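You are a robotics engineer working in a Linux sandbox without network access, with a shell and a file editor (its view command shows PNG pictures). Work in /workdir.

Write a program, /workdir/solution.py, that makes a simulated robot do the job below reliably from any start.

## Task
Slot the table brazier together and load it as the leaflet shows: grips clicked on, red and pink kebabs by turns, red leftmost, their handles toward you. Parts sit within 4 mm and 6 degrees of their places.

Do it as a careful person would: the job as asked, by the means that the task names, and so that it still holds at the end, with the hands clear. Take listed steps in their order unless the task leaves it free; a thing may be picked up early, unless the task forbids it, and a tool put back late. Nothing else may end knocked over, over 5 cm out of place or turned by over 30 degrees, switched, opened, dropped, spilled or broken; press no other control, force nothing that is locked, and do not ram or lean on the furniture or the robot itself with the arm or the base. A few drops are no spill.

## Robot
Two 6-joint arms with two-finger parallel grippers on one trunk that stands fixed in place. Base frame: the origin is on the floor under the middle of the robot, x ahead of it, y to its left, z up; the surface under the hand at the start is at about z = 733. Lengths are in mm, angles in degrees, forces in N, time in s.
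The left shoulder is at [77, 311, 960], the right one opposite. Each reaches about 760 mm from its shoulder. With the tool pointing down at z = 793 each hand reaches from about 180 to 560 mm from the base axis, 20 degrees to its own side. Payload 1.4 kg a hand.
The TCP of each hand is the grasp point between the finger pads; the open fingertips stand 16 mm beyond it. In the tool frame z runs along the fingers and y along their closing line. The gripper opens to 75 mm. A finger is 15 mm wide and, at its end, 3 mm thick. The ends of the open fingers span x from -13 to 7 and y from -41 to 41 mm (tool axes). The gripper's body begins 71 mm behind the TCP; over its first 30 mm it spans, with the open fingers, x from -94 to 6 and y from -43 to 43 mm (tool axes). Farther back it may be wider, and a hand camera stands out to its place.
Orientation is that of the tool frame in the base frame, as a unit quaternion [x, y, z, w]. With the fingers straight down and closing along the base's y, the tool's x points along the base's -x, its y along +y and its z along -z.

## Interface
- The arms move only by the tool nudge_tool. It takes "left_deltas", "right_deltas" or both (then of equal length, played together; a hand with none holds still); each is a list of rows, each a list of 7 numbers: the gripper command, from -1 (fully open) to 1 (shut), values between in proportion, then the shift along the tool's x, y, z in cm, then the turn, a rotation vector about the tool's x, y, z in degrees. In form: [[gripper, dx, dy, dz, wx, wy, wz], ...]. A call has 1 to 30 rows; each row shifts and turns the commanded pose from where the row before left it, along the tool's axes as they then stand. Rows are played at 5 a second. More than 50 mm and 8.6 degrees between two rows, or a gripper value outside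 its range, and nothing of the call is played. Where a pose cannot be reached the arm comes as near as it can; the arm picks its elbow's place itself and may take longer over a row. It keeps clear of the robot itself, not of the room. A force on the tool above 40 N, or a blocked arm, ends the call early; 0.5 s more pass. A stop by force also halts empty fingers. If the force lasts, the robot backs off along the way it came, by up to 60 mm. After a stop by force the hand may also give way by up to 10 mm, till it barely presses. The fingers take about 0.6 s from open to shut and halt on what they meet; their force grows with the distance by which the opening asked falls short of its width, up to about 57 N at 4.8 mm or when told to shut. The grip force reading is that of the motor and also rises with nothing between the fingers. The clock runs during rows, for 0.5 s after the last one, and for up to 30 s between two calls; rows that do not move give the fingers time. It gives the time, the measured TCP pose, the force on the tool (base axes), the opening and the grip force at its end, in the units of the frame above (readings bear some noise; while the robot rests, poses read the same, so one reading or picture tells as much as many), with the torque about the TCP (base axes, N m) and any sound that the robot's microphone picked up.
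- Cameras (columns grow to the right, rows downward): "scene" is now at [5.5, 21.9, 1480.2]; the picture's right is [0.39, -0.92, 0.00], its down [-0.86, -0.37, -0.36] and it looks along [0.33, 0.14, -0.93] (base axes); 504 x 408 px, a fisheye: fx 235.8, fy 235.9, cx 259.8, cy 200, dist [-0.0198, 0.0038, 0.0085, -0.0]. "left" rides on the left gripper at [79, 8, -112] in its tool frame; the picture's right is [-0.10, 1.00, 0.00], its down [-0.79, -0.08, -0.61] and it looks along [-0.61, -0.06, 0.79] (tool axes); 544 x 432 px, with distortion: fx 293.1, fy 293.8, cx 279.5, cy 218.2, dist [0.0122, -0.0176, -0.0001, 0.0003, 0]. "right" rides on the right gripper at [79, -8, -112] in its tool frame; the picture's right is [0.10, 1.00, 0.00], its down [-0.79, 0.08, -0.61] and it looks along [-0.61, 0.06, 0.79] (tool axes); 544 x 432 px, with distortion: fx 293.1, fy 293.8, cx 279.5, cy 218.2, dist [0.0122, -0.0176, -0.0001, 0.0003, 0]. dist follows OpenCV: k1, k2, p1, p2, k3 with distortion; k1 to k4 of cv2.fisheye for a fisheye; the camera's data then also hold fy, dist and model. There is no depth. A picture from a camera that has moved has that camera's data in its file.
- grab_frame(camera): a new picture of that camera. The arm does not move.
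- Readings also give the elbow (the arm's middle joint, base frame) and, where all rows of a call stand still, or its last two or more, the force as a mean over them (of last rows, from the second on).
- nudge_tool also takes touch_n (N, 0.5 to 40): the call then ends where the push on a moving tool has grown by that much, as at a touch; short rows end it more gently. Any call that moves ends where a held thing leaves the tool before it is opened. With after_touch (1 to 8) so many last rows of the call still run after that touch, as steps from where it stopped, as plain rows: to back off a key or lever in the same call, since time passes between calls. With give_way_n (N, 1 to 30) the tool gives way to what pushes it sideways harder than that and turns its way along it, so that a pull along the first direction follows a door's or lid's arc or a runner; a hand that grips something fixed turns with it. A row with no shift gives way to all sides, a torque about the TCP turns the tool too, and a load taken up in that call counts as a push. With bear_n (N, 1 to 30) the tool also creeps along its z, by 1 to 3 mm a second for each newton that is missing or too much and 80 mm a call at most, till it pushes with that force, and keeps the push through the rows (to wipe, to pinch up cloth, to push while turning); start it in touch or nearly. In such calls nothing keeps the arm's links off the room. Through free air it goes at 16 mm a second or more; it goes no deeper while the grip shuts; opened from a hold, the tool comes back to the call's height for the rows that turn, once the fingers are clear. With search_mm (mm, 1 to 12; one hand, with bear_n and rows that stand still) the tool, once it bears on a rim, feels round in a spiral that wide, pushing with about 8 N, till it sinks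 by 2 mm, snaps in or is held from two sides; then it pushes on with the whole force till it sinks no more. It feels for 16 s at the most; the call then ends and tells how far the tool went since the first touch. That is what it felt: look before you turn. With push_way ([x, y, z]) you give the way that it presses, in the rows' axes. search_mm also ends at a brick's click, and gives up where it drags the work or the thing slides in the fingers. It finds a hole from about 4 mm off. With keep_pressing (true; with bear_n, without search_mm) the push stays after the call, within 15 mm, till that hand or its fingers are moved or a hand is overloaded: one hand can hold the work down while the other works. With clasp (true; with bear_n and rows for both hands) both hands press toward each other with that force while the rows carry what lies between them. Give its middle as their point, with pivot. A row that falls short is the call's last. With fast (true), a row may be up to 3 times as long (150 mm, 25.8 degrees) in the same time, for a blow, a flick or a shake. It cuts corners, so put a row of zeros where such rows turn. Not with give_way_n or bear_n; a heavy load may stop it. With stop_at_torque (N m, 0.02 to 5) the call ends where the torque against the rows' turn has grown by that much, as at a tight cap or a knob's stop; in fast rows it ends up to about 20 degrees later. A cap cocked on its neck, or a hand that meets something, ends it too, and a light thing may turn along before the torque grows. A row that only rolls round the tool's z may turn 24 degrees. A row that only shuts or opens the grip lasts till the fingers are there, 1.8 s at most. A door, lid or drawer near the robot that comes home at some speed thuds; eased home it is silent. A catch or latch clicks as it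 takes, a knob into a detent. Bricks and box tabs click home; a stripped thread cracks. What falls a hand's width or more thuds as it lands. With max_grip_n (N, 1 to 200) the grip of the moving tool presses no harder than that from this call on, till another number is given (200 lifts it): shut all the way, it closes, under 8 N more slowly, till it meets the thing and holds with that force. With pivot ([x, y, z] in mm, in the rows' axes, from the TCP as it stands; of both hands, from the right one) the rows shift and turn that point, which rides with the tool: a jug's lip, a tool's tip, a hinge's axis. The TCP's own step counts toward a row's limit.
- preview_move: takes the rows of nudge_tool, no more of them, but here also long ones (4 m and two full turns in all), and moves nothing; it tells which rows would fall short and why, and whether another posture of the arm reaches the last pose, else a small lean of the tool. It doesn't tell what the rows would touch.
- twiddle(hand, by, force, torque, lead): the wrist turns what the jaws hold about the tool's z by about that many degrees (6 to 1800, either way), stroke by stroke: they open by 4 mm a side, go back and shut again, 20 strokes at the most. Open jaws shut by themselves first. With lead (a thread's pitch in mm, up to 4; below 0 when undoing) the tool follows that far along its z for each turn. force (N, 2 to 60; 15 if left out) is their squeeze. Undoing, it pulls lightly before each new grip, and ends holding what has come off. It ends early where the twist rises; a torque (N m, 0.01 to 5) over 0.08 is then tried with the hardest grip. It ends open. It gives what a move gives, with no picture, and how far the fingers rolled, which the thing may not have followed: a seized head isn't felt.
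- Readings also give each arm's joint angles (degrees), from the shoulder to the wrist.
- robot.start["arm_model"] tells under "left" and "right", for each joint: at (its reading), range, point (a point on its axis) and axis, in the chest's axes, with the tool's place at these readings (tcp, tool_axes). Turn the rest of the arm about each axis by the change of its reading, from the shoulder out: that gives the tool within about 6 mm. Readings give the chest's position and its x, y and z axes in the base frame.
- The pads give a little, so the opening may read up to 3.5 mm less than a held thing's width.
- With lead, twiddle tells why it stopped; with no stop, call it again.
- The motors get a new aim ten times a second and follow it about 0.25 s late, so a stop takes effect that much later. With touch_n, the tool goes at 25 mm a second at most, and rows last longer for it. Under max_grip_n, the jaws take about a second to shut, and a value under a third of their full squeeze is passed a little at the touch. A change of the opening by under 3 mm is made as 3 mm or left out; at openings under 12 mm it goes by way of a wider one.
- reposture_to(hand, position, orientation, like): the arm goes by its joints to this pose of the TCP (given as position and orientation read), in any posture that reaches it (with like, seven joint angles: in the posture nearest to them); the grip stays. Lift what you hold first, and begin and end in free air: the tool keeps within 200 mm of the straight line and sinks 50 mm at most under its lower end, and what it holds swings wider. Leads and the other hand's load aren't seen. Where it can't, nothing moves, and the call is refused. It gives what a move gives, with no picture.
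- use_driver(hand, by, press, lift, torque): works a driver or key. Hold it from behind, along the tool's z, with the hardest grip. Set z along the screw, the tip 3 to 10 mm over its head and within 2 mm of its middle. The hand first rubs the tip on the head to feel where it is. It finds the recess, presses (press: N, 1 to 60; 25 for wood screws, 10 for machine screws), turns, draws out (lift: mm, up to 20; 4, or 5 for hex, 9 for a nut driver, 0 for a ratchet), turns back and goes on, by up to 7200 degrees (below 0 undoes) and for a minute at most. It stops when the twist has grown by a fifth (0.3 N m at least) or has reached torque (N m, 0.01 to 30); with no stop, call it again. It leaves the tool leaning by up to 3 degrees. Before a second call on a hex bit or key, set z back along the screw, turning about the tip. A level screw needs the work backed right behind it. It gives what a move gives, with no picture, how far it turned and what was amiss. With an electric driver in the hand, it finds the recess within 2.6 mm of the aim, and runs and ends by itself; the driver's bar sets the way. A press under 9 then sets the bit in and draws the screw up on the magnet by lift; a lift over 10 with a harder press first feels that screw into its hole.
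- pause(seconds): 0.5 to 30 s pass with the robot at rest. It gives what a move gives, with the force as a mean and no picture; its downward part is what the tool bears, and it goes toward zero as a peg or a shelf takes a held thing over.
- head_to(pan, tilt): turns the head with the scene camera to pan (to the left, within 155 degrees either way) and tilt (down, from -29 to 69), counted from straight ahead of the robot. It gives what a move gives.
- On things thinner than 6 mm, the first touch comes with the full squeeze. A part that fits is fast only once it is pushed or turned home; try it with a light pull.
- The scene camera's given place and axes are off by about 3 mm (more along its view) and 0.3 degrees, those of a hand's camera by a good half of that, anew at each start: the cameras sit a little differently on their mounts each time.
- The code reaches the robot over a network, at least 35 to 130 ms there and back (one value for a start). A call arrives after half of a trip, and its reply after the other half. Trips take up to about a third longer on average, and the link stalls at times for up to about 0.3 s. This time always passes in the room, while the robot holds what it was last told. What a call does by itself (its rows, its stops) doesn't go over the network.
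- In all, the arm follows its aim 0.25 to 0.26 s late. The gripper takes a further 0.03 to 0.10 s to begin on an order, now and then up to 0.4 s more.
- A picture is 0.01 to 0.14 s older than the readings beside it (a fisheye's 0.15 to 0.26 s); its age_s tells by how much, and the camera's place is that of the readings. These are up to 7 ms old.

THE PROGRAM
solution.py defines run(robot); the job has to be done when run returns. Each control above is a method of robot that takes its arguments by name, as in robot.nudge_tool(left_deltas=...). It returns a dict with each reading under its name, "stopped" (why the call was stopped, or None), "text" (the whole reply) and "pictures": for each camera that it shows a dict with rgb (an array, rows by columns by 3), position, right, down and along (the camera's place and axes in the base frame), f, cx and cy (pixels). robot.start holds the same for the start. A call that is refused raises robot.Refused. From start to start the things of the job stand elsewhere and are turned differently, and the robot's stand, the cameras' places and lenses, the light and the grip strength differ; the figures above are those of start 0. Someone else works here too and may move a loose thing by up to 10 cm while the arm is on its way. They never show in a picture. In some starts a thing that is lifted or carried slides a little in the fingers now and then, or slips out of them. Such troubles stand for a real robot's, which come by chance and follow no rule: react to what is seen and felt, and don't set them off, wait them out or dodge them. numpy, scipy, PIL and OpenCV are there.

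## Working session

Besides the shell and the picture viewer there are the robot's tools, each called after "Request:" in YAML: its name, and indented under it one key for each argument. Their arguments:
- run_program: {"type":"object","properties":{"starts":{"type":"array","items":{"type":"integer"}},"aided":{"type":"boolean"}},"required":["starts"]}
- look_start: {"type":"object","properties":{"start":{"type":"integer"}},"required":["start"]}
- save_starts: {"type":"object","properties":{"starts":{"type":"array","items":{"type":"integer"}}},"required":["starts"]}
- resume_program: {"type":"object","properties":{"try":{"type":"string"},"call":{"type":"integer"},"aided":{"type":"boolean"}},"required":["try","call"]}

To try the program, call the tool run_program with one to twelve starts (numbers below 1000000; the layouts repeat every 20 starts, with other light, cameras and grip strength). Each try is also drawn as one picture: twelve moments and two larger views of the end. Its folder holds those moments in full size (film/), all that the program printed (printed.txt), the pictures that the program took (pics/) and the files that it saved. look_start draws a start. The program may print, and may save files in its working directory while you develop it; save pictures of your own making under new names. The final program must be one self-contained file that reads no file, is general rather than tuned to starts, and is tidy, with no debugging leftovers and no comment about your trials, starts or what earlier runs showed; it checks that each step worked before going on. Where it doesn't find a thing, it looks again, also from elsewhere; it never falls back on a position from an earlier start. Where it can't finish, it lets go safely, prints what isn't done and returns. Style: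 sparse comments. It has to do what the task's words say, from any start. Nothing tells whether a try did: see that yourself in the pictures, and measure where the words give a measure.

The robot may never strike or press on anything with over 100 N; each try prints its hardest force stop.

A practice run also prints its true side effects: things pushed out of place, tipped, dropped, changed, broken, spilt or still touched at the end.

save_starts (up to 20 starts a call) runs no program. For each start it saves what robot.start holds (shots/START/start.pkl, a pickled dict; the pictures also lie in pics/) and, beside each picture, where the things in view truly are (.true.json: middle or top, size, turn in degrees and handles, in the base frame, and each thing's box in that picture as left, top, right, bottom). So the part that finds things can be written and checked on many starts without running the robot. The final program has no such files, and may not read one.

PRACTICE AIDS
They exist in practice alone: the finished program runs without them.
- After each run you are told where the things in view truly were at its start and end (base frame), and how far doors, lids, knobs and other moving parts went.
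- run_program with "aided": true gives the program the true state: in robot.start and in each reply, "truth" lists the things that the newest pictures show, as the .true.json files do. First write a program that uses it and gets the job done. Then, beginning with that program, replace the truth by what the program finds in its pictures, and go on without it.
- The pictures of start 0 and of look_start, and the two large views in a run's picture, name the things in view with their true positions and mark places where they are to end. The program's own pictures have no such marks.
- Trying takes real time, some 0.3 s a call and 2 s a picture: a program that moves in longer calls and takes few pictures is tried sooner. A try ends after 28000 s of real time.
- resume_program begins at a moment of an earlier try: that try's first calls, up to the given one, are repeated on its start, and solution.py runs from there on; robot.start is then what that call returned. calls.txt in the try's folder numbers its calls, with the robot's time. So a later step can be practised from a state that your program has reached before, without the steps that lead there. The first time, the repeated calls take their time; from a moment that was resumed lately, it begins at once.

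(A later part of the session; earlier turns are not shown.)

Request:
run_program:
  starts: [332,333,334,335,336,337,338,339,340,341,342,343]

```text
start 332: the program ran to its end; ended at 1132 s after 633 calls; force stops 0; side effects: none; picture: runs/089_start332/film.png
truly, at the start (base frame, mm): brazier base middle [473.0, -1.0, 747.0], turned 86.0 degrees; brazier end plate middle [500.0, 330.0, 801.0], turned -90.0 degrees; notched side plate middle [390.0, 330.0, 776.0], turned -90.0 degrees; brazier end plate middle [668.0, 298.0, 744.0], turned 88.0 degrees; notched side plate middle [445.0, 330.0, 776.0], turned -90.0 degrees; coal grate middle [284.0, 351.0, 749.0], turned -91.0 degrees; charcoal briquette middle [241.0, 88.0, 749.0], turned 134.0 degrees; charcoal briquette middle [268.0, -118.0, 749.0], turned -50.0 degrees; lamb cube kebab middle [441.0, -228.0, 751.0], turned -87.0 degrees; minced kebab middle [446.0, -322.0, 751.0], turned -87.0 degrees; lamb cube kebab middle [444.0, -275.0, 751.0], turned -87.0 degrees; minced kebab middle [455.0, -462.0, 751.0], turned -87.0 degrees; lamb cube kebab middle [452.0, -415.0, 751.0], turned -87.0 degrees; minced kebab middle [449.0, -368.0, 751.0], turned -87.0 degrees; wooden carrying grip middle [230.0, -224.0, 739.0], turned -77.0 degrees; wooden carrying grip middle [239.0, -435.0, 739.0], turned 37.0 degrees
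truly, at the end (base frame, mm): brazier base middle [412.0, 22.0, 747.0], turned 91.0 degrees; brazier end plate middle [411.0, 144.0, 803.0], turned -179.0 degrees; notched side plate middle [347.0, 22.0, 808.0], turned 91.0 degrees; brazier end plate middle [414.0, -100.0, 803.0], turned 1.0 degrees; notched side plate middle [478.0, 24.0, 808.0], turned 91.0 degrees; coal grate middle [411.0, 22.0, 791.0], turned -89.0 degrees; charcoal briquette middle [412.0, -45.0, 795.0], turned -89.0 degrees; charcoal briquette middle [410.0, 90.0, 795.0], turned 91.0 degrees; lamb cube kebab middle [378.0, -35.0, 839.0], turned -89.0 degrees; minced kebab middle [376.0, 4.0, 839.0], turned -89.0 degrees; lamb cube kebab middle [376.0, 40.0, 839.0], turned -89.0 degrees; minced kebab middle [378.0, -72.0, 839.0], turned -89.0 degrees; lamb cube kebab middle [375.0, 117.0, 839.0], turned -89.0 degrees; minced kebab middle [376.0, 80.0, 839.0], turned -89.0 degrees; wooden carrying grip middle [411.0, 144.0, 863.0], turned -179.0 degrees; wooden carrying grip middle [414.0, -100.0, 863.0], turned -179.0 degrees
the brazier is assembled and loaded

start 333: the program ran to its end; ended at 1073 s after 623 calls; force stops 0; side effects: none; picture: runs/089_start333/film.png
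truly, at the start (base frame, mm): brazier base middle [493.0, 85.0, 747.0], turned -91.0 degrees; brazier end plate middle [484.0, 408.0, 801.0], turned 87.0 degrees; notched side plate middle [390.0, 430.0, 776.0], turned -90.0 degrees; brazier end plate middle [690.0, 451.0, 744.0], turned -127.0 degrees; notched side plate middle [445.0, 430.0, 776.0], turned -90.0 degrees; coal grate middle [263.0, 472.0, 749.0], turned -86.0 degrees; charcoal briquette middle [304.0, 218.0, 749.0], turned -64.0 degrees; charcoal briquette middle [312.0, -7.0, 749.0], turned 77.0 degrees; lamb cube kebab middle [471.0, -147.0, 751.0], turned -84.0 degrees; minced kebab middle [481.0, -240.0, 751.0], turned -84.0 degrees; lamb cube kebab middle [476.0, -193.0, 751.0], turned -84.0 degrees; minced kebab middle [495.0, -381.0, 751.0], turned -84.0 degrees; lamb cube kebab middle [490.0, -334.0, 751.0], turned -84.0 degrees; minced kebab middle [485.0, -287.0, 751.0], turned -84.0 degrees; wooden carrying grip middle [231.0, -12.0, 739.0], turned 81.0 degrees; wooden carrying grip middle [278.0, -148.0, 746.0], turned -64.0 degrees
truly, at the end (base frame, mm): brazier base middle [479.0, 78.0, 747.0], turned -92.0 degrees; brazier end plate middle [483.0, 200.0, 803.0], turned -2.0 degrees; notched side plate middle [414.0, 80.0, 808.0], turned 88.0 degrees; brazier end plate middle [475.0, -44.0, 804.0], turned -2.0 degrees; notched side plate middle [544.0, 77.0, 808.0], turned 88.0 degrees; coal grate middle [479.0, 81.0, 791.0], turned -91.0 degrees; charcoal briquette middle [480.0, 146.0, 795.0], turned -91.0 degrees; charcoal briquette middle [478.0, 12.0, 795.0], turned 89.0 degrees; lamb cube kebab middle [446.0, 174.0, 839.0], turned -91.0 degrees; minced kebab middle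 [442.0, -15.0, 839.0], turned -91.0 degrees; lamb cube kebab middle [443.0, 98.0, 839.0], turned -92.0 degrees; minced kebab middle [447.0, 137.0, 839.0], turned -91.0 degrees; lamb cube kebab middle [443.0, 22.0, 839.0], turned -92.0 degrees; minced kebab middle [443.0, 60.0, 839.0], turned -92.0 degrees; wooden carrying grip middle [475.0, -43.0, 863.0], turned -2.0 degrees; wooden carrying grip middle [483.0, 200.0, 863.0], turned -2.0 degrees
setback: grate has slipped out of the fingers
setback: pink_kebab3 has slipped out of the fingers
the brazier is assembled and loaded

start 334: the program ran to its end; ended at 883 s after 506 calls; force stops 0; side effects: none; picture: runs/089_start334/film.png
truly, at the start (base frame, mm): brazier base middle [507.0, 111.0, 747.0], turned -87.0 degrees; brazier end plate middle [550.0, 430.0, 801.0], turned -90.0 degrees; notched side plate middle [440.0, 430.0, 776.0], turned -90.0 degrees; brazier end plate middle [605.0, 430.0, 801.0], turned -90.0 degrees; notched side plate middle [495.0, 430.0, 776.0], turned -90.0 degrees; coal grate middle [337.0, 404.0, 749.0], turned -88.0 degrees; charcoal briquette middle [317.0, 172.0, 749.0], turned 111.0 degrees; charcoal briquette middle [330.0, -14.0, 749.0], turned 30.0 degrees; lamb cube kebab middle [495.0, -148.0, 751.0], turned -92.0 degrees; minced kebab middle [492.0, -242.0, 751.0], turned -92.0 degrees; lamb cube kebab middle [493.0, -195.0, 751.0], turned -92.0 degrees; minced kebab middle [488.0, -383.0, 751.0], turned -92.0 degrees; lamb cube kebab middle [489.0, -336.0, 751.0], turned -92.0 degrees; minced kebab middle [491.0, -289.0, 751.0], turned -92.0 degrees; wooden carrying grip middle [304.0, -167.0, 739.0], turned 66.0 degrees; wooden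 carrying grip middle [281.0, -275.0, 746.0], turned -63.0 degrees
truly, at the end (base frame, mm): brazier base middle [497.0, 84.0, 747.0], turned -76.0 degrees; brazier end plate middle [468.0, 202.0, 803.0], turned 14.0 degrees; notched side plate middle [434.0, 69.0, 808.0], turned 104.0 degrees; brazier end plate middle [527.0, -34.0, 804.0], turned -166.0 degrees; notched side plate middle [560.0, 100.0, 809.0], turned 104.0 degrees; coal grate middle [497.0, 85.0, 791.0], turned -76.0 degrees; charcoal briquette middle [513.0, 18.0, 795.0], turned 103.0 degrees; charcoal briquette middle [480.0, 152.0, 795.0], turned -76.0 degrees; lamb cube kebab middle [459.0, 95.0, 839.0], turned -76.0 degrees; minced kebab middle [449.0, 132.0, 839.0], turned -76.0 degrees; lamb cube kebab middle [441.0, 169.0, 839.0], turned -76.0 degrees; minced kebab middle [468.0, 58.0, 839.0], turned -76.0 degrees; lamb cube kebab middle [476.0, 21.0, 839.0], turned -76.0 degrees; minced kebab middle [485.0, -16.0, 839.0], turned -76.0 degrees; wooden carrying grip middle [527.0, -33.0, 863.0], turned -165.0 degrees; wooden carrying grip middle [468.0, 202.0, 863.0], turned 14.0 degrees
setback: lost sight of grip1
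the brazier is assembled and loaded

start 335: the program ran to its end; ended at 942 s after 540 calls; force stops 0; side effects: none; picture: runs/089_start335/film.png
truly, at the start (base frame, mm): brazier base middle [516.0, 77.0, 747.0], turned -172.0 degrees; brazier end plate middle [550.0, 380.0, 801.0], turned -90.0 degrees; notched side plate middle [440.0, 380.0, 776.0], turned -90.0 degrees; brazier end plate middle [681.0, 407.0, 744.0], turned -63.0 degrees; notched side plate middle [495.0, 380.0, 776.0], turned -90.0 degrees; coal grate middle [327.0, 332.0, 749.0], turned 90.0 degrees; charcoal briquette middle [292.0, 134.0, 749.0], turned 95.0 degrees; charcoal briquette middle [303.0, -223.0, 749.0], turned 88.0 degrees; lamb cube kebab middle [487.0, -159.0, 751.0], turned -74.0 degrees; minced kebab middle [513.0, -250.0, 751.0], turned -74.0 degrees; lamb cube kebab middle [500.0, -205.0, 751.0], turned -74.0 degrees; minced kebab middle [551.0, -386.0, 751.0], turned -74.0 degrees; lamb cube kebab middle [539.0, -340.0, 751.0], turned -74.0 degrees; minced kebab middle [526.0, -295.0, 751.0], turned -74.0 degrees; wooden carrying grip middle [285.0, -68.0, 739.0], turned -127.0 degrees; wooden carrying grip middle [264.0, -321.0, 746.0], turned -91.0 degrees
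truly, at the end (base frame, mm): brazier base middle [474.0, 57.0, 747.0], turned -81.0 degrees; brazier end plate middle [456.0, 178.0, 803.0], turned -171.0 degrees; notched side plate middle [410.0, 48.0, 808.0], turned 99.0 degrees; brazier end plate middle [492.0, -63.0, 804.0], turned 9.0 degrees; notched side plate middle [538.0, 68.0, 808.0], turned 99.0 degrees; coal grate middle [473.0, 59.0, 791.0], turned 99.0 degrees; charcoal briquette middle [465.0, 124.0, 795.0], turned 99.0 degrees; charcoal briquette middle [486.0, -8.0, 795.0], turned 99.0 degrees; lamb cube kebab middle [436.0, 71.0, 839.0], turned -81.0 degrees; minced kebab middle [430.0, 108.0, 839.0], turned -81.0 degrees; lamb cube kebab middle [447.0, -4.0, 839.0], turned -81.0 degrees; minced kebab middle [455.0, -41.0, 839.0], turned -81.0 degrees; lamb cube kebab middle [426.0, 146.0, 839.0], turned -81.0 degrees; minced kebab middle [442.0, 34.0, 839.0], turned -81.0 degrees; wooden carrying grip middle [456.0, 178.0, 863.0], turned -171.0 degrees; wooden carrying grip middle [492.0, -62.0, 863.0], turned 9.0 degrees
the brazier is assembled and loaded

start 336: the program ran to its end; ended at 1036 s after 583 calls; force stops 0; side effects: none; picture: runs/089_start336/film.png
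truly, at the start (base frame, mm): brazier base middle [531.0, 50.0, 747.0], turned -94.0 degrees; brazier end plate middle [663.0, 390.0, 749.0], turned 91.0 degrees; notched side plate middle [440.0, 380.0, 776.0], turned -90.0 degrees; brazier end plate middle [620.0, 496.0, 759.0], turned -89.0 degrees; notched side plate middle [495.0, 380.0, 776.0], turned -90.0 degrees; coal grate middle [322.0, 345.0, 749.0], turned -86.0 degrees; charcoal briquette middle [305.0, 74.0, 749.0], turned 28.0 degrees; charcoal briquette middle [359.0, -66.0, 749.0], turned -111.0 degrees; lamb cube kebab middle [493.0, -205.0, 751.0], turned -78.0 degrees; minced kebab middle [512.0, -297.0, 751.0], turned -78.0 degrees; lamb cube kebab middle [503.0, -251.0, 751.0], turned -78.0 degrees; minced kebab middle [540.0, -435.0, 751.0], turned -78.0 degrees; lamb cube kebab middle [531.0, -389.0, 751.0], turned -78.0 degrees; minced kebab middle [521.0, -343.0, 751.0], turned -78.0 degrees; wooden carrying grip middle [280.0, -121.0, 746.0], turned -99.0 degrees; wooden carrying grip middle [292.0, -287.0, 746.0], turned -64.0 degrees
truly, at the end (base frame, mm): brazier base middle [506.0, 59.0, 747.0], turned -80.0 degrees; brazier end plate middle [527.0, -62.0, 803.0], turned 10.0 degrees; notched side plate middle [441.0, 47.0, 808.0], turned 100.0 degrees; brazier end plate middle [485.0, 179.0, 803.0], turned 10.0 degrees; notched side plate middle [570.0, 70.0, 808.0], turned 100.0 degrees; coal grate middle [507.0, 59.0, 791.0], turned -80.0 degrees; charcoal briquette middle [516.0, -8.0, 795.0], turned -80.0 degrees; charcoal briquette middle [495.0, 127.0, 795.0], turned -80.0 degrees; lamb cube kebab middle [481.0, -4.0, 839.0], turned -80.0 degrees; minced kebab middle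 [476.0, 33.0, 839.0], turned -80.0 degrees; lamb cube kebab middle [469.0, 72.0, 839.0], turned -80.0 degrees; minced kebab middle [461.0, 108.0, 839.0], turned -80.0 degrees; lamb cube kebab middle [455.0, 146.0, 839.0], turned -80.0 degrees; minced kebab middle [490.0, -40.0, 839.0], turned -80.0 degrees; wooden carrying grip middle [485.0, 178.0, 863.0], turned 10.0 degrees; wooden carrying grip middle [527.0, -62.0, 863.0], turned 10.0 degrees
setback: grate has slipped out of the fingers
setback: lost sight of grip1
the brazier is assembled and loaded

start 337: the program ran to its end; ended at 1191 s after 739 calls; force stops 0; side effects: mangal minced broken; picture: runs/089_start337/film.png
truly, at the start (base frame, mm): brazier base middle [491.0, 90.0, 747.0], turned -86.0 degrees; brazier end plate middle [586.0, 415.0, 768.0], turned 89.0 degrees; notched side plate middle [390.0, 430.0, 776.0], turned -90.0 degrees; brazier end plate middle [666.0, 442.0, 744.0], turned -91.0 degrees; notched side plate middle [445.0, 430.0, 776.0], turned -90.0 degrees; coal grate middle [283.0, 458.0, 749.0], turned 71.0 degrees; charcoal briquette middle [303.0, 169.0, 749.0], turned 125.0 degrees; charcoal briquette middle [253.0, 55.0, 749.0], turned 5.0 degrees; lamb cube kebab middle [447.0, -130.0, 751.0], turned -90.0 degrees; minced kebab middle [447.0, -224.0, 751.0], turned -90.0 degrees; lamb cube kebab middle [447.0, -177.0, 751.0], turned -90.0 degrees; minced kebab middle [448.0, -365.0, 751.0], turned -90.0 degrees; lamb cube kebab middle [448.0, -318.0, 751.0], turned -90.0 degrees; minced kebab middle [448.0, -271.0, 751.0], turned -90.0 degrees; wooden carrying grip middle [240.0, -21.0, 739.0], turned 140.0 degrees; wooden carrying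 grip middle [241.0, -164.0, 739.0], turned 149.0 degrees
truly, at the end (base frame, mm): brazier base middle [479.0, 89.0, 747.0], turned -86.0 degrees; brazier end plate middle [469.0, 211.0, 803.0], turned 4.0 degrees; notched side plate middle [413.0, 84.0, 809.0], turned 94.0 degrees; brazier end plate middle [487.0, -32.0, 804.0], turned -176.0 degrees; notched side plate middle [542.0, 94.0, 809.0], turned 94.0 degrees; coal grate middle [479.0, 90.0, 791.0], turned 94.0 degrees; charcoal briquette middle [473.0, 158.0, 795.0], turned 94.0 degrees; charcoal briquette middle [483.0, 22.0, 795.0], turned -86.0 degrees; lamb cube kebab middle [438.0, 182.0, 839.0], turned -85.0 degrees; minced kebab middle [448.0, -226.0, 751.0], turned -90.0 degrees; lamb cube kebab middle [448.0, 31.0, 839.0], turned -86.0 degrees; minced kebab middle [442.0, 144.0, 839.0], turned -86.0 degrees; lamb cube kebab middle [444.0, 105.0, 839.0], turned -86.0 degrees; minced kebab middle [447.0, 67.0, 839.0], turned -86.0 degrees; wooden carrying grip middle [487.0, -31.0, 863.0], turned 4.0 degrees; wooden carrying grip middle [469.0, 211.0, 863.0], turned -176.0 degrees
setback: missed pink_kebab1
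setback: missed pink_kebab1
setback: missed pink_kebab1
setback: missed pink_kebab1
setback: missed pink_kebab1
setback: missed pink_kebab1
setback: missed pink_kebab1
setback: missed pink_kebab1
setback: missed pink_kebab1
setback: missed pink_kebab1
not done: pink_kebab1

start 338: the program ran to its end; ended at 1458 s after 834 calls; force stops 0; side effects: none; picture: runs/089_start338/film.png
truly, at the start (base frame, mm): brazier base middle [562.0, 18.0, 747.0], turned -91.0 degrees; brazier end plate middle [600.0, 330.0, 801.0], turned -90.0 degrees; notched side plate middle [490.0, 330.0, 776.0], turned -90.0 degrees; brazier end plate middle [717.0, 358.0, 753.0], turned -88.0 degrees; notched side plate middle [545.0, 330.0, 776.0], turned -90.0 degrees; coal grate middle [369.0, 251.0, 749.0], turned -95.0 degrees; charcoal briquette middle [370.0, 94.0, 749.0], turned 175.0 degrees; charcoal briquette middle [379.0, -13.0, 749.0], turned -48.0 degrees; lamb cube kebab middle [528.0, -222.0, 751.0], turned -95.0 degrees; minced kebab middle [520.0, -316.0, 751.0], turned -95.0 degrees; lamb cube kebab middle [524.0, -269.0, 751.0], turned -95.0 degrees; minced kebab middle [508.0, -457.0, 751.0], turned -95.0 degrees; lamb cube kebab middle [512.0, -410.0, 751.0], turned -95.0 degrees; minced kebab middle [516.0, -363.0, 751.0], turned -95.0 degrees; wooden carrying grip middle [319.0, -190.0, 739.0], turned 95.0 degrees; wooden carrying grip middle [328.0, -313.0, 746.0], turned -76.0 degrees
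truly, at the end (base frame, mm): brazier base middle [470.0, 1.0, 747.0], turned -77.0 degrees; brazier end plate middle [443.0, 120.0, 803.0], turned -167.0 degrees; notched side plate middle [406.0, -13.0, 808.0], turned 103.0 degrees; brazier end plate middle [497.0, -117.0, 804.0], turned -167.0 degrees; notched side plate middle [534.0, 15.0, 808.0], turned 103.0 degrees; coal grate middle [470.0, 3.0, 791.0], turned -78.0 degrees; charcoal briquette middle [454.0, 68.0, 795.0], turned 102.0 degrees; charcoal briquette middle [484.0, -64.0, 795.0], turned 103.0 degrees; lamb cube kebab middle [449.0, -62.0, 839.0], turned -78.0 degrees; minced kebab middle [437.0, -25.0, 839.0], turned -77.0 degrees; lamb cube kebab middle [431.0, 13.0, 839.0], turned -77.0 degrees; minced kebab middle [332.0, -238.0, 747.0], turned 6.0 degrees; lamb cube kebab middle [414.0, 86.0, 839.0], turned -78.0 degrees; minced kebab middle [424.0, 49.0, 839.0], turned -78.0 degrees; wooden carrying grip middle [497.0, -117.0, 863.0], turned 12.0 degrees; wooden carrying grip middle [443.0, 120.0, 863.0], turned 12.0 degrees
setback: briquette2 has slipped out of the fingers
setback: lost sight of briquette2
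setback: briquette2 has slipped out of the fingers
not done: pink_kebab2

start 339: the program ran to its end; ended at 1074 s after 629 calls; force stops 0; side effects: none; picture: runs/089_start339/film.png
truly, at the start (base frame, mm): brazier base middle [527.0, 58.0, 747.0], turned -93.0 degrees; brazier end plate middle [550.0, 380.0, 801.0], turned -90.0 degrees; notched side plate middle [440.0, 380.0, 776.0], turned -90.0 degrees; brazier end plate middle [688.0, 409.0, 744.0], turned -76.0 degrees; notched side plate middle [495.0, 380.0, 776.0], turned -90.0 degrees; coal grate middle [319.0, 430.0, 749.0], turned -88.0 degrees; charcoal briquette middle [360.0, -56.0, 749.0], turned 69.0 degrees; charcoal briquette middle [299.0, 97.0, 749.0], turned 174.0 degrees; lamb cube kebab middle [504.0, -218.0, 751.0], turned -84.0 degrees; minced kebab middle [514.0, -312.0, 751.0], turned -84.0 degrees; lamb cube kebab middle [509.0, -265.0, 751.0], turned -84.0 degrees; minced kebab middle [528.0, -452.0, 751.0], turned -84.0 degrees; lamb cube kebab middle [523.0, -405.0, 751.0], turned -84.0 degrees; minced kebab middle [519.0, -358.0, 751.0], turned -84.0 degrees; wooden carrying grip middle [308.0, -206.0, 739.0], turned 64.0 degrees; wooden carrying grip middle [273.0, -313.0, 746.0], turned -94.0 degrees
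truly, at the end (base frame, mm): brazier base middle [482.0, 49.0, 747.0], turned -88.0 degrees; brazier end plate middle [478.0, 171.0, 803.0], turned -178.0 degrees; notched side plate middle [416.0, 47.0, 808.0], turned 92.0 degrees; brazier end plate middle [485.0, -73.0, 803.0], turned 2.0 degrees; notched side plate middle [546.0, 51.0, 808.0], turned 92.0 degrees; coal grate middle [482.0, 50.0, 791.0], turned -88.0 degrees; charcoal briquette middle [484.0, -19.0, 795.0], turned 92.0 degrees; charcoal briquette middle [481.0, 116.0, 795.0], turned 92.0 degrees; lamb cube kebab middle [448.0, -9.0, 839.0], turned -88.0 degrees; minced kebab middle [450.0, -46.0, 839.0], turned -88.0 degrees; lamb cube kebab middle [446.0, 66.0, 839.0], turned -88.0 degrees; minced kebab middle [443.0, 104.0, 839.0], turned -88.0 degrees; lamb cube kebab middle [445.0, 142.0, 839.0], turned -88.0 degrees; minced kebab middle [445.0, 30.0, 839.0], turned -88.0 degrees; wooden carrying grip middle [485.0, -73.0, 863.0], turned 1.0 degrees; wooden carrying grip middle [478.0, 171.0, 863.0], turned 2.0 degrees
setback: lost sight of grip1
the brazier is assembled and loaded

start 340: the program ran to its end; ended at 907 s after 540 calls; force stops 0; side effects: none; picture: runs/089_start340/film.png
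truly, at the start (base frame, mm): brazier base middle [517.0, 102.0, 747.0], turned -98.0 degrees; brazier end plate middle [729.0, 313.0, 762.0], turned 85.0 degrees; notched side plate middle [440.0, 430.0, 776.0], turned -90.0 degrees; brazier end plate middle [605.0, 430.0, 801.0], turned -90.0 degrees; notched side plate middle [495.0, 430.0, 776.0], turned -90.0 degrees; coal grate middle [313.0, 433.0, 749.0], turned 81.0 degrees; charcoal briquette middle [309.0, 244.0, 749.0], turned 134.0 degrees; charcoal briquette middle [319.0, -65.0, 749.0], turned 107.0 degrees; lamb cube kebab middle [556.0, -162.0, 751.0], turned -100.0 degrees; minced kebab middle [539.0, -255.0, 751.0], turned -100.0 degrees; lamb cube kebab middle [547.0, -208.0, 751.0], turned -100.0 degrees; minced kebab middle [513.0, -393.0, 751.0], turned -100.0 degrees; lamb cube kebab middle [522.0, -347.0, 751.0], turned -100.0 degrees; minced kebab middle [530.0, -301.0, 751.0], turned -100.0 degrees; wooden carrying grip middle [314.0, -158.0, 739.0], turned 44.0 degrees; wooden carrying grip middle [310.0, -246.0, 739.0], turned 115.0 degrees
truly, at the end (base frame, mm): brazier base middle [492.0, 81.0, 747.0], turned -88.0 degrees; brazier end plate middle [497.0, -41.0, 803.0], turned 2.0 degrees; notched side plate middle [427.0, 78.0, 808.0], turned 92.0 degrees; brazier end plate middle [488.0, 202.0, 804.0], turned -178.0 degrees; notched side plate middle [557.0, 83.0, 808.0], turned 92.0 degrees; coal grate middle [493.0, 80.0, 791.0], turned 92.0 degrees; charcoal briquette middle [494.0, 12.0, 795.0], turned 92.0 degrees; charcoal briquette middle [490.0, 149.0, 795.0], turned 92.0 degrees; lamb cube kebab middle [454.0, 175.0, 839.0], turned -88.0 degrees; minced kebab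 middle [456.0, 136.0, 839.0], turned -88.0 degrees; lamb cube kebab middle [457.0, 99.0, 839.0], turned -88.0 degrees; minced kebab middle [463.0, -16.0, 839.0], turned -88.0 degrees; lamb cube kebab middle [459.0, 23.0, 839.0], turned -88.0 degrees; minced kebab middle [460.0, 61.0, 839.0], turned -88.0 degrees; wooden carrying grip middle [488.0, 202.0, 863.0], turned 2.0 degrees; wooden carrying grip middle [497.0, -41.0, 863.0], turned -177.0 degrees
the brazier is assembled and loaded

start 341: the program ran to its end; ended at 1178 s after 660 calls; force stops 0; side effects: none; picture: runs/089_start341/film.png
truly, at the start (base frame, mm): brazier base middle [561.0, -34.0, 747.0], turned 95.0 degrees; brazier end plate middle [550.0, 280.0, 801.0], turned -90.0 degrees; notched side plate middle [440.0, 280.0, 776.0], turned -90.0 degrees; brazier end plate middle [642.0, 371.0, 745.0], turned -62.0 degrees; notched side plate middle [495.0, 280.0, 776.0], turned -90.0 degrees; coal grate middle [350.0, 221.0, 749.0], turned -89.0 degrees; charcoal briquette middle [336.0, -72.0, 749.0], turned 138.0 degrees; charcoal briquette middle [283.0, -157.0, 749.0], turned -166.0 degrees; lamb cube kebab middle [503.0, -303.0, 751.0], turned -83.0 degrees; minced kebab middle [515.0, -397.0, 751.0], turned -83.0 degrees; lamb cube kebab middle [509.0, -350.0, 751.0], turned -83.0 degrees; minced kebab middle [532.0, -537.0, 751.0], turned -83.0 degrees; lamb cube kebab middle [526.0, -490.0, 751.0], turned -83.0 degrees; minced kebab middle [520.0, -443.0, 751.0], turned -83.0 degrees; wooden carrying grip middle [376.0, -173.0, 739.0], turned -2.0 degrees; wooden carrying grip middle [323.0, -462.0, 746.0], turned -102.0 degrees
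truly, at the end (base frame, mm): brazier base middle [466.0, -65.0, 747.0], turned 89.0 degrees; brazier end plate middle [466.0, 57.0, 803.0], turned 179.0 degrees; notched side plate middle [400.0, -64.0, 808.0], turned -91.0 degrees; brazier end plate middle [464.0, -186.0, 803.0], turned -1.0 degrees; notched side plate middle [530.0, -65.0, 808.0], turned -91.0 degrees; coal grate middle [466.0, -65.0, 791.0], turned -91.0 degrees; charcoal briquette middle [466.0, 5.0, 795.0], turned -90.0 degrees; charcoal briquette middle [465.0, -133.0, 795.0], turned -90.0 degrees; lamb cube kebab middle [430.0, 30.0, 839.0], turned -91.0 degrees; minced kebab middle [428.0, -82.0, 839.0], turned -91.0 degrees; lamb cube kebab middle [431.0, -45.0, 839.0], turned -91.0 degrees; minced kebab middle [432.0, -160.0, 839.0], turned -91.0 degrees; lamb cube kebab middle [429.0, -121.0, 839.0], turned -91.0 degrees; minced kebab middle [431.0, -7.0, 839.0], turned -91.0 degrees; wooden carrying grip middle [464.0, -186.0, 863.0], turned 0.0 degrees; wooden carrying grip middle [466.0, 57.0, 863.0], turned 0.0 degrees
setback: red_kebab2 has slipped out of the fingers
setback: pink_kebab2 has slipped out of the fingers
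the brazier is assembled and loaded

start 342: the program ran to its end; ended at 926 s after 532 calls; force stops 0; side effects: none; picture: runs/089_start342/film.png
truly, at the start (base frame, mm): brazier base middle [454.0, 22.0, 747.0], turned -91.0 degrees; brazier end plate middle [500.0, 330.0, 801.0], turned -90.0 degrees; notched side plate middle [390.0, 330.0, 776.0], turned -90.0 degrees; brazier end plate middle [630.0, 291.0, 750.0], turned 16.0 degrees; notched side plate middle [445.0, 330.0, 776.0], turned -90.0 degrees; coal grate middle [290.0, 341.0, 749.0], turned 95.0 degrees; charcoal briquette middle [255.0, -1.0, 749.0], turned -130.0 degrees; charcoal briquette middle [251.0, -118.0, 749.0], turned 87.0 degrees; lamb cube kebab middle [434.0, -199.0, 751.0], turned -84.0 degrees; minced kebab middle [444.0, -293.0, 751.0], turned -84.0 degrees; lamb cube kebab middle [439.0, -246.0, 751.0], turned -84.0 degrees; minced kebab middle [458.0, -433.0, 751.0], turned -84.0 degrees; lamb cube kebab middle [453.0, -386.0, 751.0], turned -84.0 degrees; minced kebab middle [449.0, -340.0, 751.0], turned -84.0 degrees; wooden carrying grip middle [236.0, -213.0, 739.0], turned -39.0 degrees; wooden carrying grip middle [243.0, -406.0, 746.0], turned -109.0 degrees
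truly, at the end (base frame, mm): brazier base middle [454.0, 22.0, 747.0], turned -91.0 degrees; brazier end plate middle [456.0, 144.0, 803.0], turned 179.0 degrees; notched side plate middle [388.0, 23.0, 808.0], turned 89.0 degrees; brazier end plate middle [452.0, -100.0, 803.0], turned -1.0 degrees; notched side plate middle [519.0, 21.0, 808.0], turned 89.0 degrees; coal grate middle [455.0, 22.0, 791.0], turned 89.0 degrees; charcoal briquette middle [452.0, -48.0, 795.0], turned -90.0 degrees; charcoal briquette middle [455.0, 91.0, 795.0], turned 89.0 degrees; lamb cube kebab middle [419.0, -34.0, 839.0], turned -91.0 degrees; minced kebab middle [419.0, 3.0, 839.0], turned -91.0 degrees; lamb cube kebab middle [420.0, 117.0, 839.0], turned -91.0 degrees; minced kebab middle [420.0, 80.0, 839.0], turned -91.0 degrees; lamb cube kebab middle [418.0, 41.0, 839.0], turned -91.0 degrees; minced kebab middle [417.0, -73.0, 839.0], turned -91.0 degrees; wooden carrying grip middle [456.0, 143.0, 863.0], turned 179.0 degrees; wooden carrying grip middle [452.0, -100.0, 863.0], turned -1.0 degrees
setback: end_plate1 has slipped out of the fingers
setback: grate has slipped out of the fingers
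setback: lost sight of red_kebab2
the brazier is assembled and loaded

start 343: the program ran to its end; ended at 976 s after 546 calls; force stops 0; side effects: none; picture: runs/089_start343/film.png
truly, at the start (base frame, mm): brazier base middle [513.0, 92.0, 747.0], turned -85.0 degrees; brazier end plate middle [550.0, 430.0, 801.0], turned -90.0 degrees; notched side plate middle [440.0, 430.0, 776.0], turned -90.0 degrees; brazier end plate middle [753.0, 436.0, 744.0], turned 102.0 degrees; notched side plate middle [495.0, 430.0, 776.0], turned -90.0 degrees; coal grate middle [336.0, 510.0, 749.0], turned -81.0 degrees; charcoal briquette middle [292.0, 153.0, 749.0], turned -103.0 degrees; charcoal briquette middle [337.0, -21.0, 749.0], turned 74.0 degrees; lamb cube kebab middle [525.0, -166.0, 751.0], turned -92.0 degrees; minced kebab middle [522.0, -260.0, 751.0], turned -92.0 degrees; lamb cube kebab middle [524.0, -213.0, 751.0], turned -92.0 degrees; minced kebab middle [518.0, -401.0, 751.0], turned -92.0 degrees; lamb cube kebab middle [519.0, -354.0, 751.0], turned -92.0 degrees; minced kebab middle [521.0, -307.0, 751.0], turned -92.0 degrees; wooden carrying grip middle [293.0, -122.0, 739.0], turned -77.0 degrees; wooden carrying grip middle [299.0, -209.0, 739.0], turned 103.0 degrees
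truly, at the end (base frame, mm): brazier base middle [491.0, 73.0, 747.0], turned -78.0 degrees; brazier end plate middle [466.0, 193.0, 803.0], turned -168.0 degrees; notched side plate middle [428.0, 61.0, 808.0], turned 102.0 degrees; brazier end plate middle [516.0, -46.0, 803.0], turned -168.0 degrees; notched side plate middle [555.0, 87.0, 808.0], turned 102.0 degrees; coal grate middle [491.0, 74.0, 791.0], turned -78.0 degrees; charcoal briquette middle [503.0, 6.0, 795.0], turned -79.0 degrees; charcoal briquette middle [477.0, 139.0, 795.0], turned 101.0 degrees; lamb cube kebab middle [467.0, 11.0, 839.0], turned -78.0 degrees; minced kebab middle [475.0, -26.0, 839.0], turned -78.0 degrees; lamb cube kebab middle [438.0, 159.0, 839.0], turned -79.0 degrees; minced kebab middle [445.0, 122.0, 839.0], turned -78.0 degrees; lamb cube kebab middle [453.0, 86.0, 839.0], turned -79.0 degrees; minced kebab middle [460.0, 49.0, 839.0], turned -78.0 degrees; wooden carrying grip middle [466.0, 193.0, 863.0], turned -168.0 degrees; wooden carrying grip middle [516.0, -46.0, 863.0], turned 11.0 degrees
the brazier is assembled and loaded
```

```bash
cd /workdir; cat src/h_grasps.py
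```

```text
from g_looking import *  # DEV


# ---------------------------------------------------------------- grasps

X_AXIS, Y_AXIS = np.eye(3)[:2]
GRASP = np.dtype([("pose", float, (4, 4)), ("held", float, (4, 4)), ("style", "U5")] + [
    (field, float) for field in ("cost", "give", "run", "push", "lift", "width", "opening", "force", "shut")])
TIP_GAP = 1.5


def span(limit, step):
    return np.arange(-limit, limit + 1, step)


def grasp(pose, held, style, cost, width, opening, give=0.0, run=12.0, push=0.0, lift=40.0, force=200, shut=0.0):
    """The tool comes along its z for `run`, to `pose` on the thing and `push` beyond, where the fingers close from
    `opening` to `shut`. Once lifted, it is at `held`."""
    return tuple(map(locals().get, GRASP.names))


def pinches(points, closing, leans, bite, width, opening, cost=0.0, style="flat", at=np.eye(4), **more):
    """Tool poses on a thing. The fingertips reach `bite` past a point, or up to `give` less where the table is in
    the way, and lean from the thing's upright about the closing line."""
    rows = []
    for (k, point), y, lean in itertools.product(enumerate(points), (closing, -closing), leans):
        T = at @ frame(np.cross(UP, y), y, -UP, point) @ turn("y", lean) @ shift(z=bite - 16)
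        rows.append(grasp(T, T, style, cost + 0.5 * (k > 0), width, opening, **more))
    return rows


def ledge_pinches():
    """Pinches on the ledge of a fallen end plate. Taken askew, the plate turns square to the pads as it lifts."""
    rows = []
    for face, sign, skew, lean in itertools.product((1, -1), (1, -1), span(35, 5), span(45, 15)):
        y, z = sign * UP, -face * Y_AXIS
        square = frame(np.cross(y, z), y, z, (0, face * 9.5, LEDGE - 2))
        T = square @ turn("x", skew) @ turn("y", lean)
        width = 4 * np.cos(skew * DEG) + 12.5 * abs(np.sin(skew * DEG))
        opening = 2 * round(max(width + 9, 19) / 2)
        tips = np.array(list(itertools.product((-5.5, 6.5), (-opening / 2 - 3, opening / 2 + 3), (16,))))
        depth = ((face * carry(T, tips)[:, 1]).min() - 2) / -(face * T[1, 2])
        push = (opening - width) / 2 * abs(np.tan(skew * DEG)) + 2
        held = square @ turn("y", lean) @ shift(z=-10 - abs(skew) / 10)
        cost = 2 + (skew / 18) ** 2 + (lean / 40) ** 2
        rows.append(grasp(T @ shift(z=depth), held, "skew", cost, 4, opening, push=push, lift=75))
    return rows


def rims(*places):
    return [shift(x, 0, z) @ turn("y", angle) for x, z, angle in places]


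FEET = rims((0, 0, 180), (60, 0, 180), (-60, 0, 180))
END_RIMS = rims((90, 15, 90), (-90, 15, -90), (0, TAB_TOP, 0), (46, 95, 0), (-46, 95, 0), (79, 95, 0), (-79, 95, 0))
TEETH = rims(*[(x, 75, 0) for x in span(76, 38)])


def rim_pinches(places):
    """Pinches on the raised rims of a fallen plate, askew like those on a ledge."""
    rows = []
    for rim, skew in itertools.product(places, (22, 29, 36, 43, -22, -29, -36, -43)):
        for square, *_ in pinches([(0, 0, 0)], Y_AXIS, span(40, 20), 14, 3, 20, at=rim):
            T = square @ shift(z=9) @ turn("x", skew) @ shift(z=-9)
            cost = 2.5 + (skew / 20) ** 2 + (skew / 40) ** 20 + abs(rim[0, 3]) / 60
            rows.append(grasp(T, square, "skew", cost, 3, 20, run=28, lift=110))
    return rows


FOOT_PINCHES = [row for rim in FEET for row in pinches([(0, 0, 0)], Y_AXIS, span(40, 20), 24, 3, 24, 1, at=rim)]
GRASPS = dict(
    base=pinches([(x, y, 14) for x in (0, 60, -60) for y in (101, -101)], Y_AXIS, span(20, 10), 3, 3, 22)
    + pinches([(x, 0, 14) for x in (148.5, -148.5)], X_AXIS, span(20, 10), 3, 3, 22),
    end_plate=pinches([(0, 0, 84), (0, 0, 96), (35, 0, 72), (-35, 0, 72)], Y_AXIS, span(50, 10), 8, 3, 24)
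    + pinches([(0, 0, 110)], X_AXIS, span(40, 10), 8, 30, 46, 1.5, "edge")
    + FOOT_PINCHES + ledge_pinches() + rim_pinches(FEET + END_RIMS),
    side_plate=[row for z, cost in ((42, 0), (55, 0.8)) for row in pinches(
        [(0, 0, z), (38, 0, z), (-38, 0, z)], Y_AXIS, span(54, 9), 10, 3, 22, cost)]
    + FOOT_PINCHES + rim_pinches(FEET + TEETH),
    grate=pinches([(0, 0, 19)], X_AXIS, span(32, 8), 11, 5.5, 28, lift=90),
    briquette=[row for opening, cost in ((60, 0), (48, 0.8)) for row in pinches(
        [(0, 0, 0), (22, 0, 0), (-22, 0, 0)], Y_AXIS, span(60, 10), 11, 36, opening, cost, "edge", give=7, force=20)]
    + [row for roll, width in ((0, 36), (30, 31), (-30, 31)) for row in pinches(
        [(x, 0, 0) for x in (0, 15, -15, 30, -30)], Y_AXIS, span(40, 20), 1, width, width + 10, 3, "edge",
        turn("x", roll), force=20)],
    grip=pinches([(0, 0, 16)], Y_AXIS, span(40, 10), 11, 13, 30, give=4)
    + [row for at in turn("x", [90, -90]) for row in
       pinches([(0, 0, 0)], X_AXIS, span(30, 10), 6, 60, 75, 0, "ends", shift(z=10) @ at, give=5)
       + pinches([(0, 0, 0)], Y_AXIS, span(15, 15), 6, 26, 42, 0, "width", shift(z=13) @ at, give=5)]
    + pinches([(0, 0, 0)], X_AXIS, span(40, 10), 8, 60, 75, 2, "ends", shift(z=6) @ turn("x", 180)),
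    red_kebab=pinches([(-112, 0, 0), (-125, 0, 0)], Y_AXIS, span(48, 8), 11, 16.5, 32, give=4, force=22)
    + [row for bite, cost in ((9, 4), (1, 5)) for row in pinches(
        [(-20, 0, 0), (-41, 0, 0)], Y_AXIS, span(48, 12), bite, 28, 40, cost, "edge", force=6)],
    # Mince dents under any grip that could hold the skewer level by its handle, and fingers that keep up a force
    # sink into it. It rolls square to the pads.
    pink_kebab=[(turn("x", roll) @ pose, *rest) for roll, bite, far, cost in (
        (0, 11, -41, 0), (0, 6, -41, 1.2), (10, 6, -41, 2), (-10, 6, -41, 2), (0, 1, -5, 5))
        for pose, *rest in pinches([(-20, 0, 0), (far, 0, 0)], Y_AXIS, span(48, 8), bite, 23, 32, cost, "edge",
                                   give=max(bite - 5, 0), shut=22.8)])


@functools.lru_cache
def sound_grasps(kind):
    def sound(g):
        hand, own = hand_shape("left", g.opening), carry(inv(g.pose @ shift(z=g.push)), SHAPES[kind].skin)
        body = inside(hand, own[own[:, 2] < -67]).min(initial=9)
        return body > 1 and inside(SHAPES[kind], carry(g.pose, hand.skin)).min() > 0.2

    choices = np.array(GRASPS[kind], GRASP).view(np.recarray)
    return choices[list(map(sound, choices))]


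def grasps(kind):
    """The grasps in which the open hand keeps clear of the thing itself."""
    return sound_grasps(kind).copy()


def lowest(hand, tools, openings):
    """Height over the table of the open hand's lowest corner."""
    out = np.zeros(len(tools))
    for size in set(openings):
        out[openings == size] = carry(tools[openings == size], hand_shape(hand, size).corners)[..., 2].min(-1)
    return out - TABLE


def grasps_at(hand, kind, T):
    """The grasps on a thing at T that its support leaves room for."""
    choices = grasps(kind)
    tools = T @ choices.pose
    height = carry(T, SHAPES[kind].corners)[:, 2].min() - TABLE
    support = height * (height > 2) * (choices.give > 0)
    back = np.maximum(support + TIP_GAP - lowest(hand, tools, choices.opening), 0) / np.maximum(-tools[:, 2, 2], 1e-3)
    choices.cost[(choices.style == "skew") & (T[2, 2] > 0.9)] = np.inf
    choices.cost += np.where((back <= choices.give) & (tools[:, 2, 2] < -0.3), 0.2 * back, np.inf)
    retreat = shift(z=-np.minimum(back, choices.give))
    choices.pose, choices.held = choices.pose @ retreat, choices.held @ retreat
    return choices


def grounded(shape, T):
    return shift(z=TABLE - carry(T, shape.corners)[..., 2].min(-1)) @ T


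def settled(shape, T):
    """The pose that a thing left nearly upright on the table rocks into."""
    return grounded(shape, shift(*T[:3, 3]) @ turn("z", heading(T)) if T[2, 2] > 0.9 else T)


def headroom(belief, name, T, tools):
    """The lift that brings the fingertips clear of the thing's top."""
    return carry(T, belief.shape(name).corners)[:, 2].max() - carry(tools, [(0, 0, 16)])[..., 0, 2] + 15


def tilt(tools):
    return np.arccos(np.clip(-tools[..., 2, 2], -1, 1)) / DEG


def awkwardness(belief, hand, tools, lifted, least=2.5):
    """Cost of working with the tool in these poses; infinite out of reach."""
    spare = np.minimum(belief.solve(hand, tools)[1], belief.solve(hand, lifted)[1])
    clear = body_room(carry(tools, [(86, 0, -119)]))[..., 0] > 9
    return np.where(clear & (spare > least), (tilt(tools) / 40) ** 2 + 8 / np.maximum(spare, 1), np.inf)


def rate(belief, hand, name, T, choices, rise=0.0, least=2.5, tightest=2.0):
    """Cost of each grasp while the thing is at T; infinite where it cannot be done."""
    tools = T @ choices.pose
    lifted = shift(z=np.maximum(headroom(belief, name, T, tools), np.maximum(choices.lift, rise))) @ tools
    cost = awkwardness(belief, hand, tools @ shift(z=choices.push), lifted @ shift(z=choices.push), least)
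    possible = np.isfinite(cost + choices.cost) & (lowest(hand, tools, choices.opening) > 0)
    cost[~possible] = np.inf
    ignore = [name, OTHER[hand]] + ["tray"] * ("kebab" in name)
    for size in set(choices.opening[possible]):
        k = np.flatnonzero((choices.opening == size) & possible)
        poses = np.array([tools[k], lifted[k], tools[k] @ shift(z=-choices.run[k])])
        room = clearance(belief, hand, poses, size, ignore, {}, 12, 12).min(0)
        cost[k] += np.where(room > tightest, 0.2 * (12 - room), np.inf)
    return cost


def straddles(belief, names, tools, openings):
    """Whether a rim of one of the named things would come between the fingertips."""
    tips = np.column_stack(grid((-5.5, 6.5), np.linspace(-0.55, 0.55, 25), 16))
    tips = np.einsum("nij,npj->npi", tools[:, :3, :3], tips * (1 + np.outer(openings - 1, Y_AXIS))[:, None])
    return distance_to(belief, names, tips + tools[:, None, :3, 3] + 2 * UP, 5).min(1) < 0


def burden(belief, name, others):
    """Cost for other things that lie in the way of lifting this one."""
    lifted = carry(shift(z=np.arange(8, 60, 2.5)) @ belief.pose(name), belief.shape(name).skin)
    return min((distance_to(belief, set(others) - {name}, lifted, 5) < 0).sum() / 4, 20)


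def taking_costs(giver, hold, local, choices, costs):
    """Adds to the costs of the other hand's grasps for nearness to a hand that holds the thing at `local`."""
    costs = np.array(costs)
    for size in set(choices.opening[np.isfinite(costs)]):
        k = np.flatnonzero((choices.opening == size) & np.isfinite(costs))
        tools = local @ choices.pose[k] @ shift(z=[[0], [-25], [-50]])
        points = carry(tools, hand_shape(OTHER[giver], size).skin)
        apart = np.min([inside(hand_shape(giver, w), points).min((0, 2)) for w in (hold.width, hold.opening)], 0)
        costs[k] += np.where(apart > 7.5, 30 / np.maximum(apart, 1), np.inf)
    return costs
```

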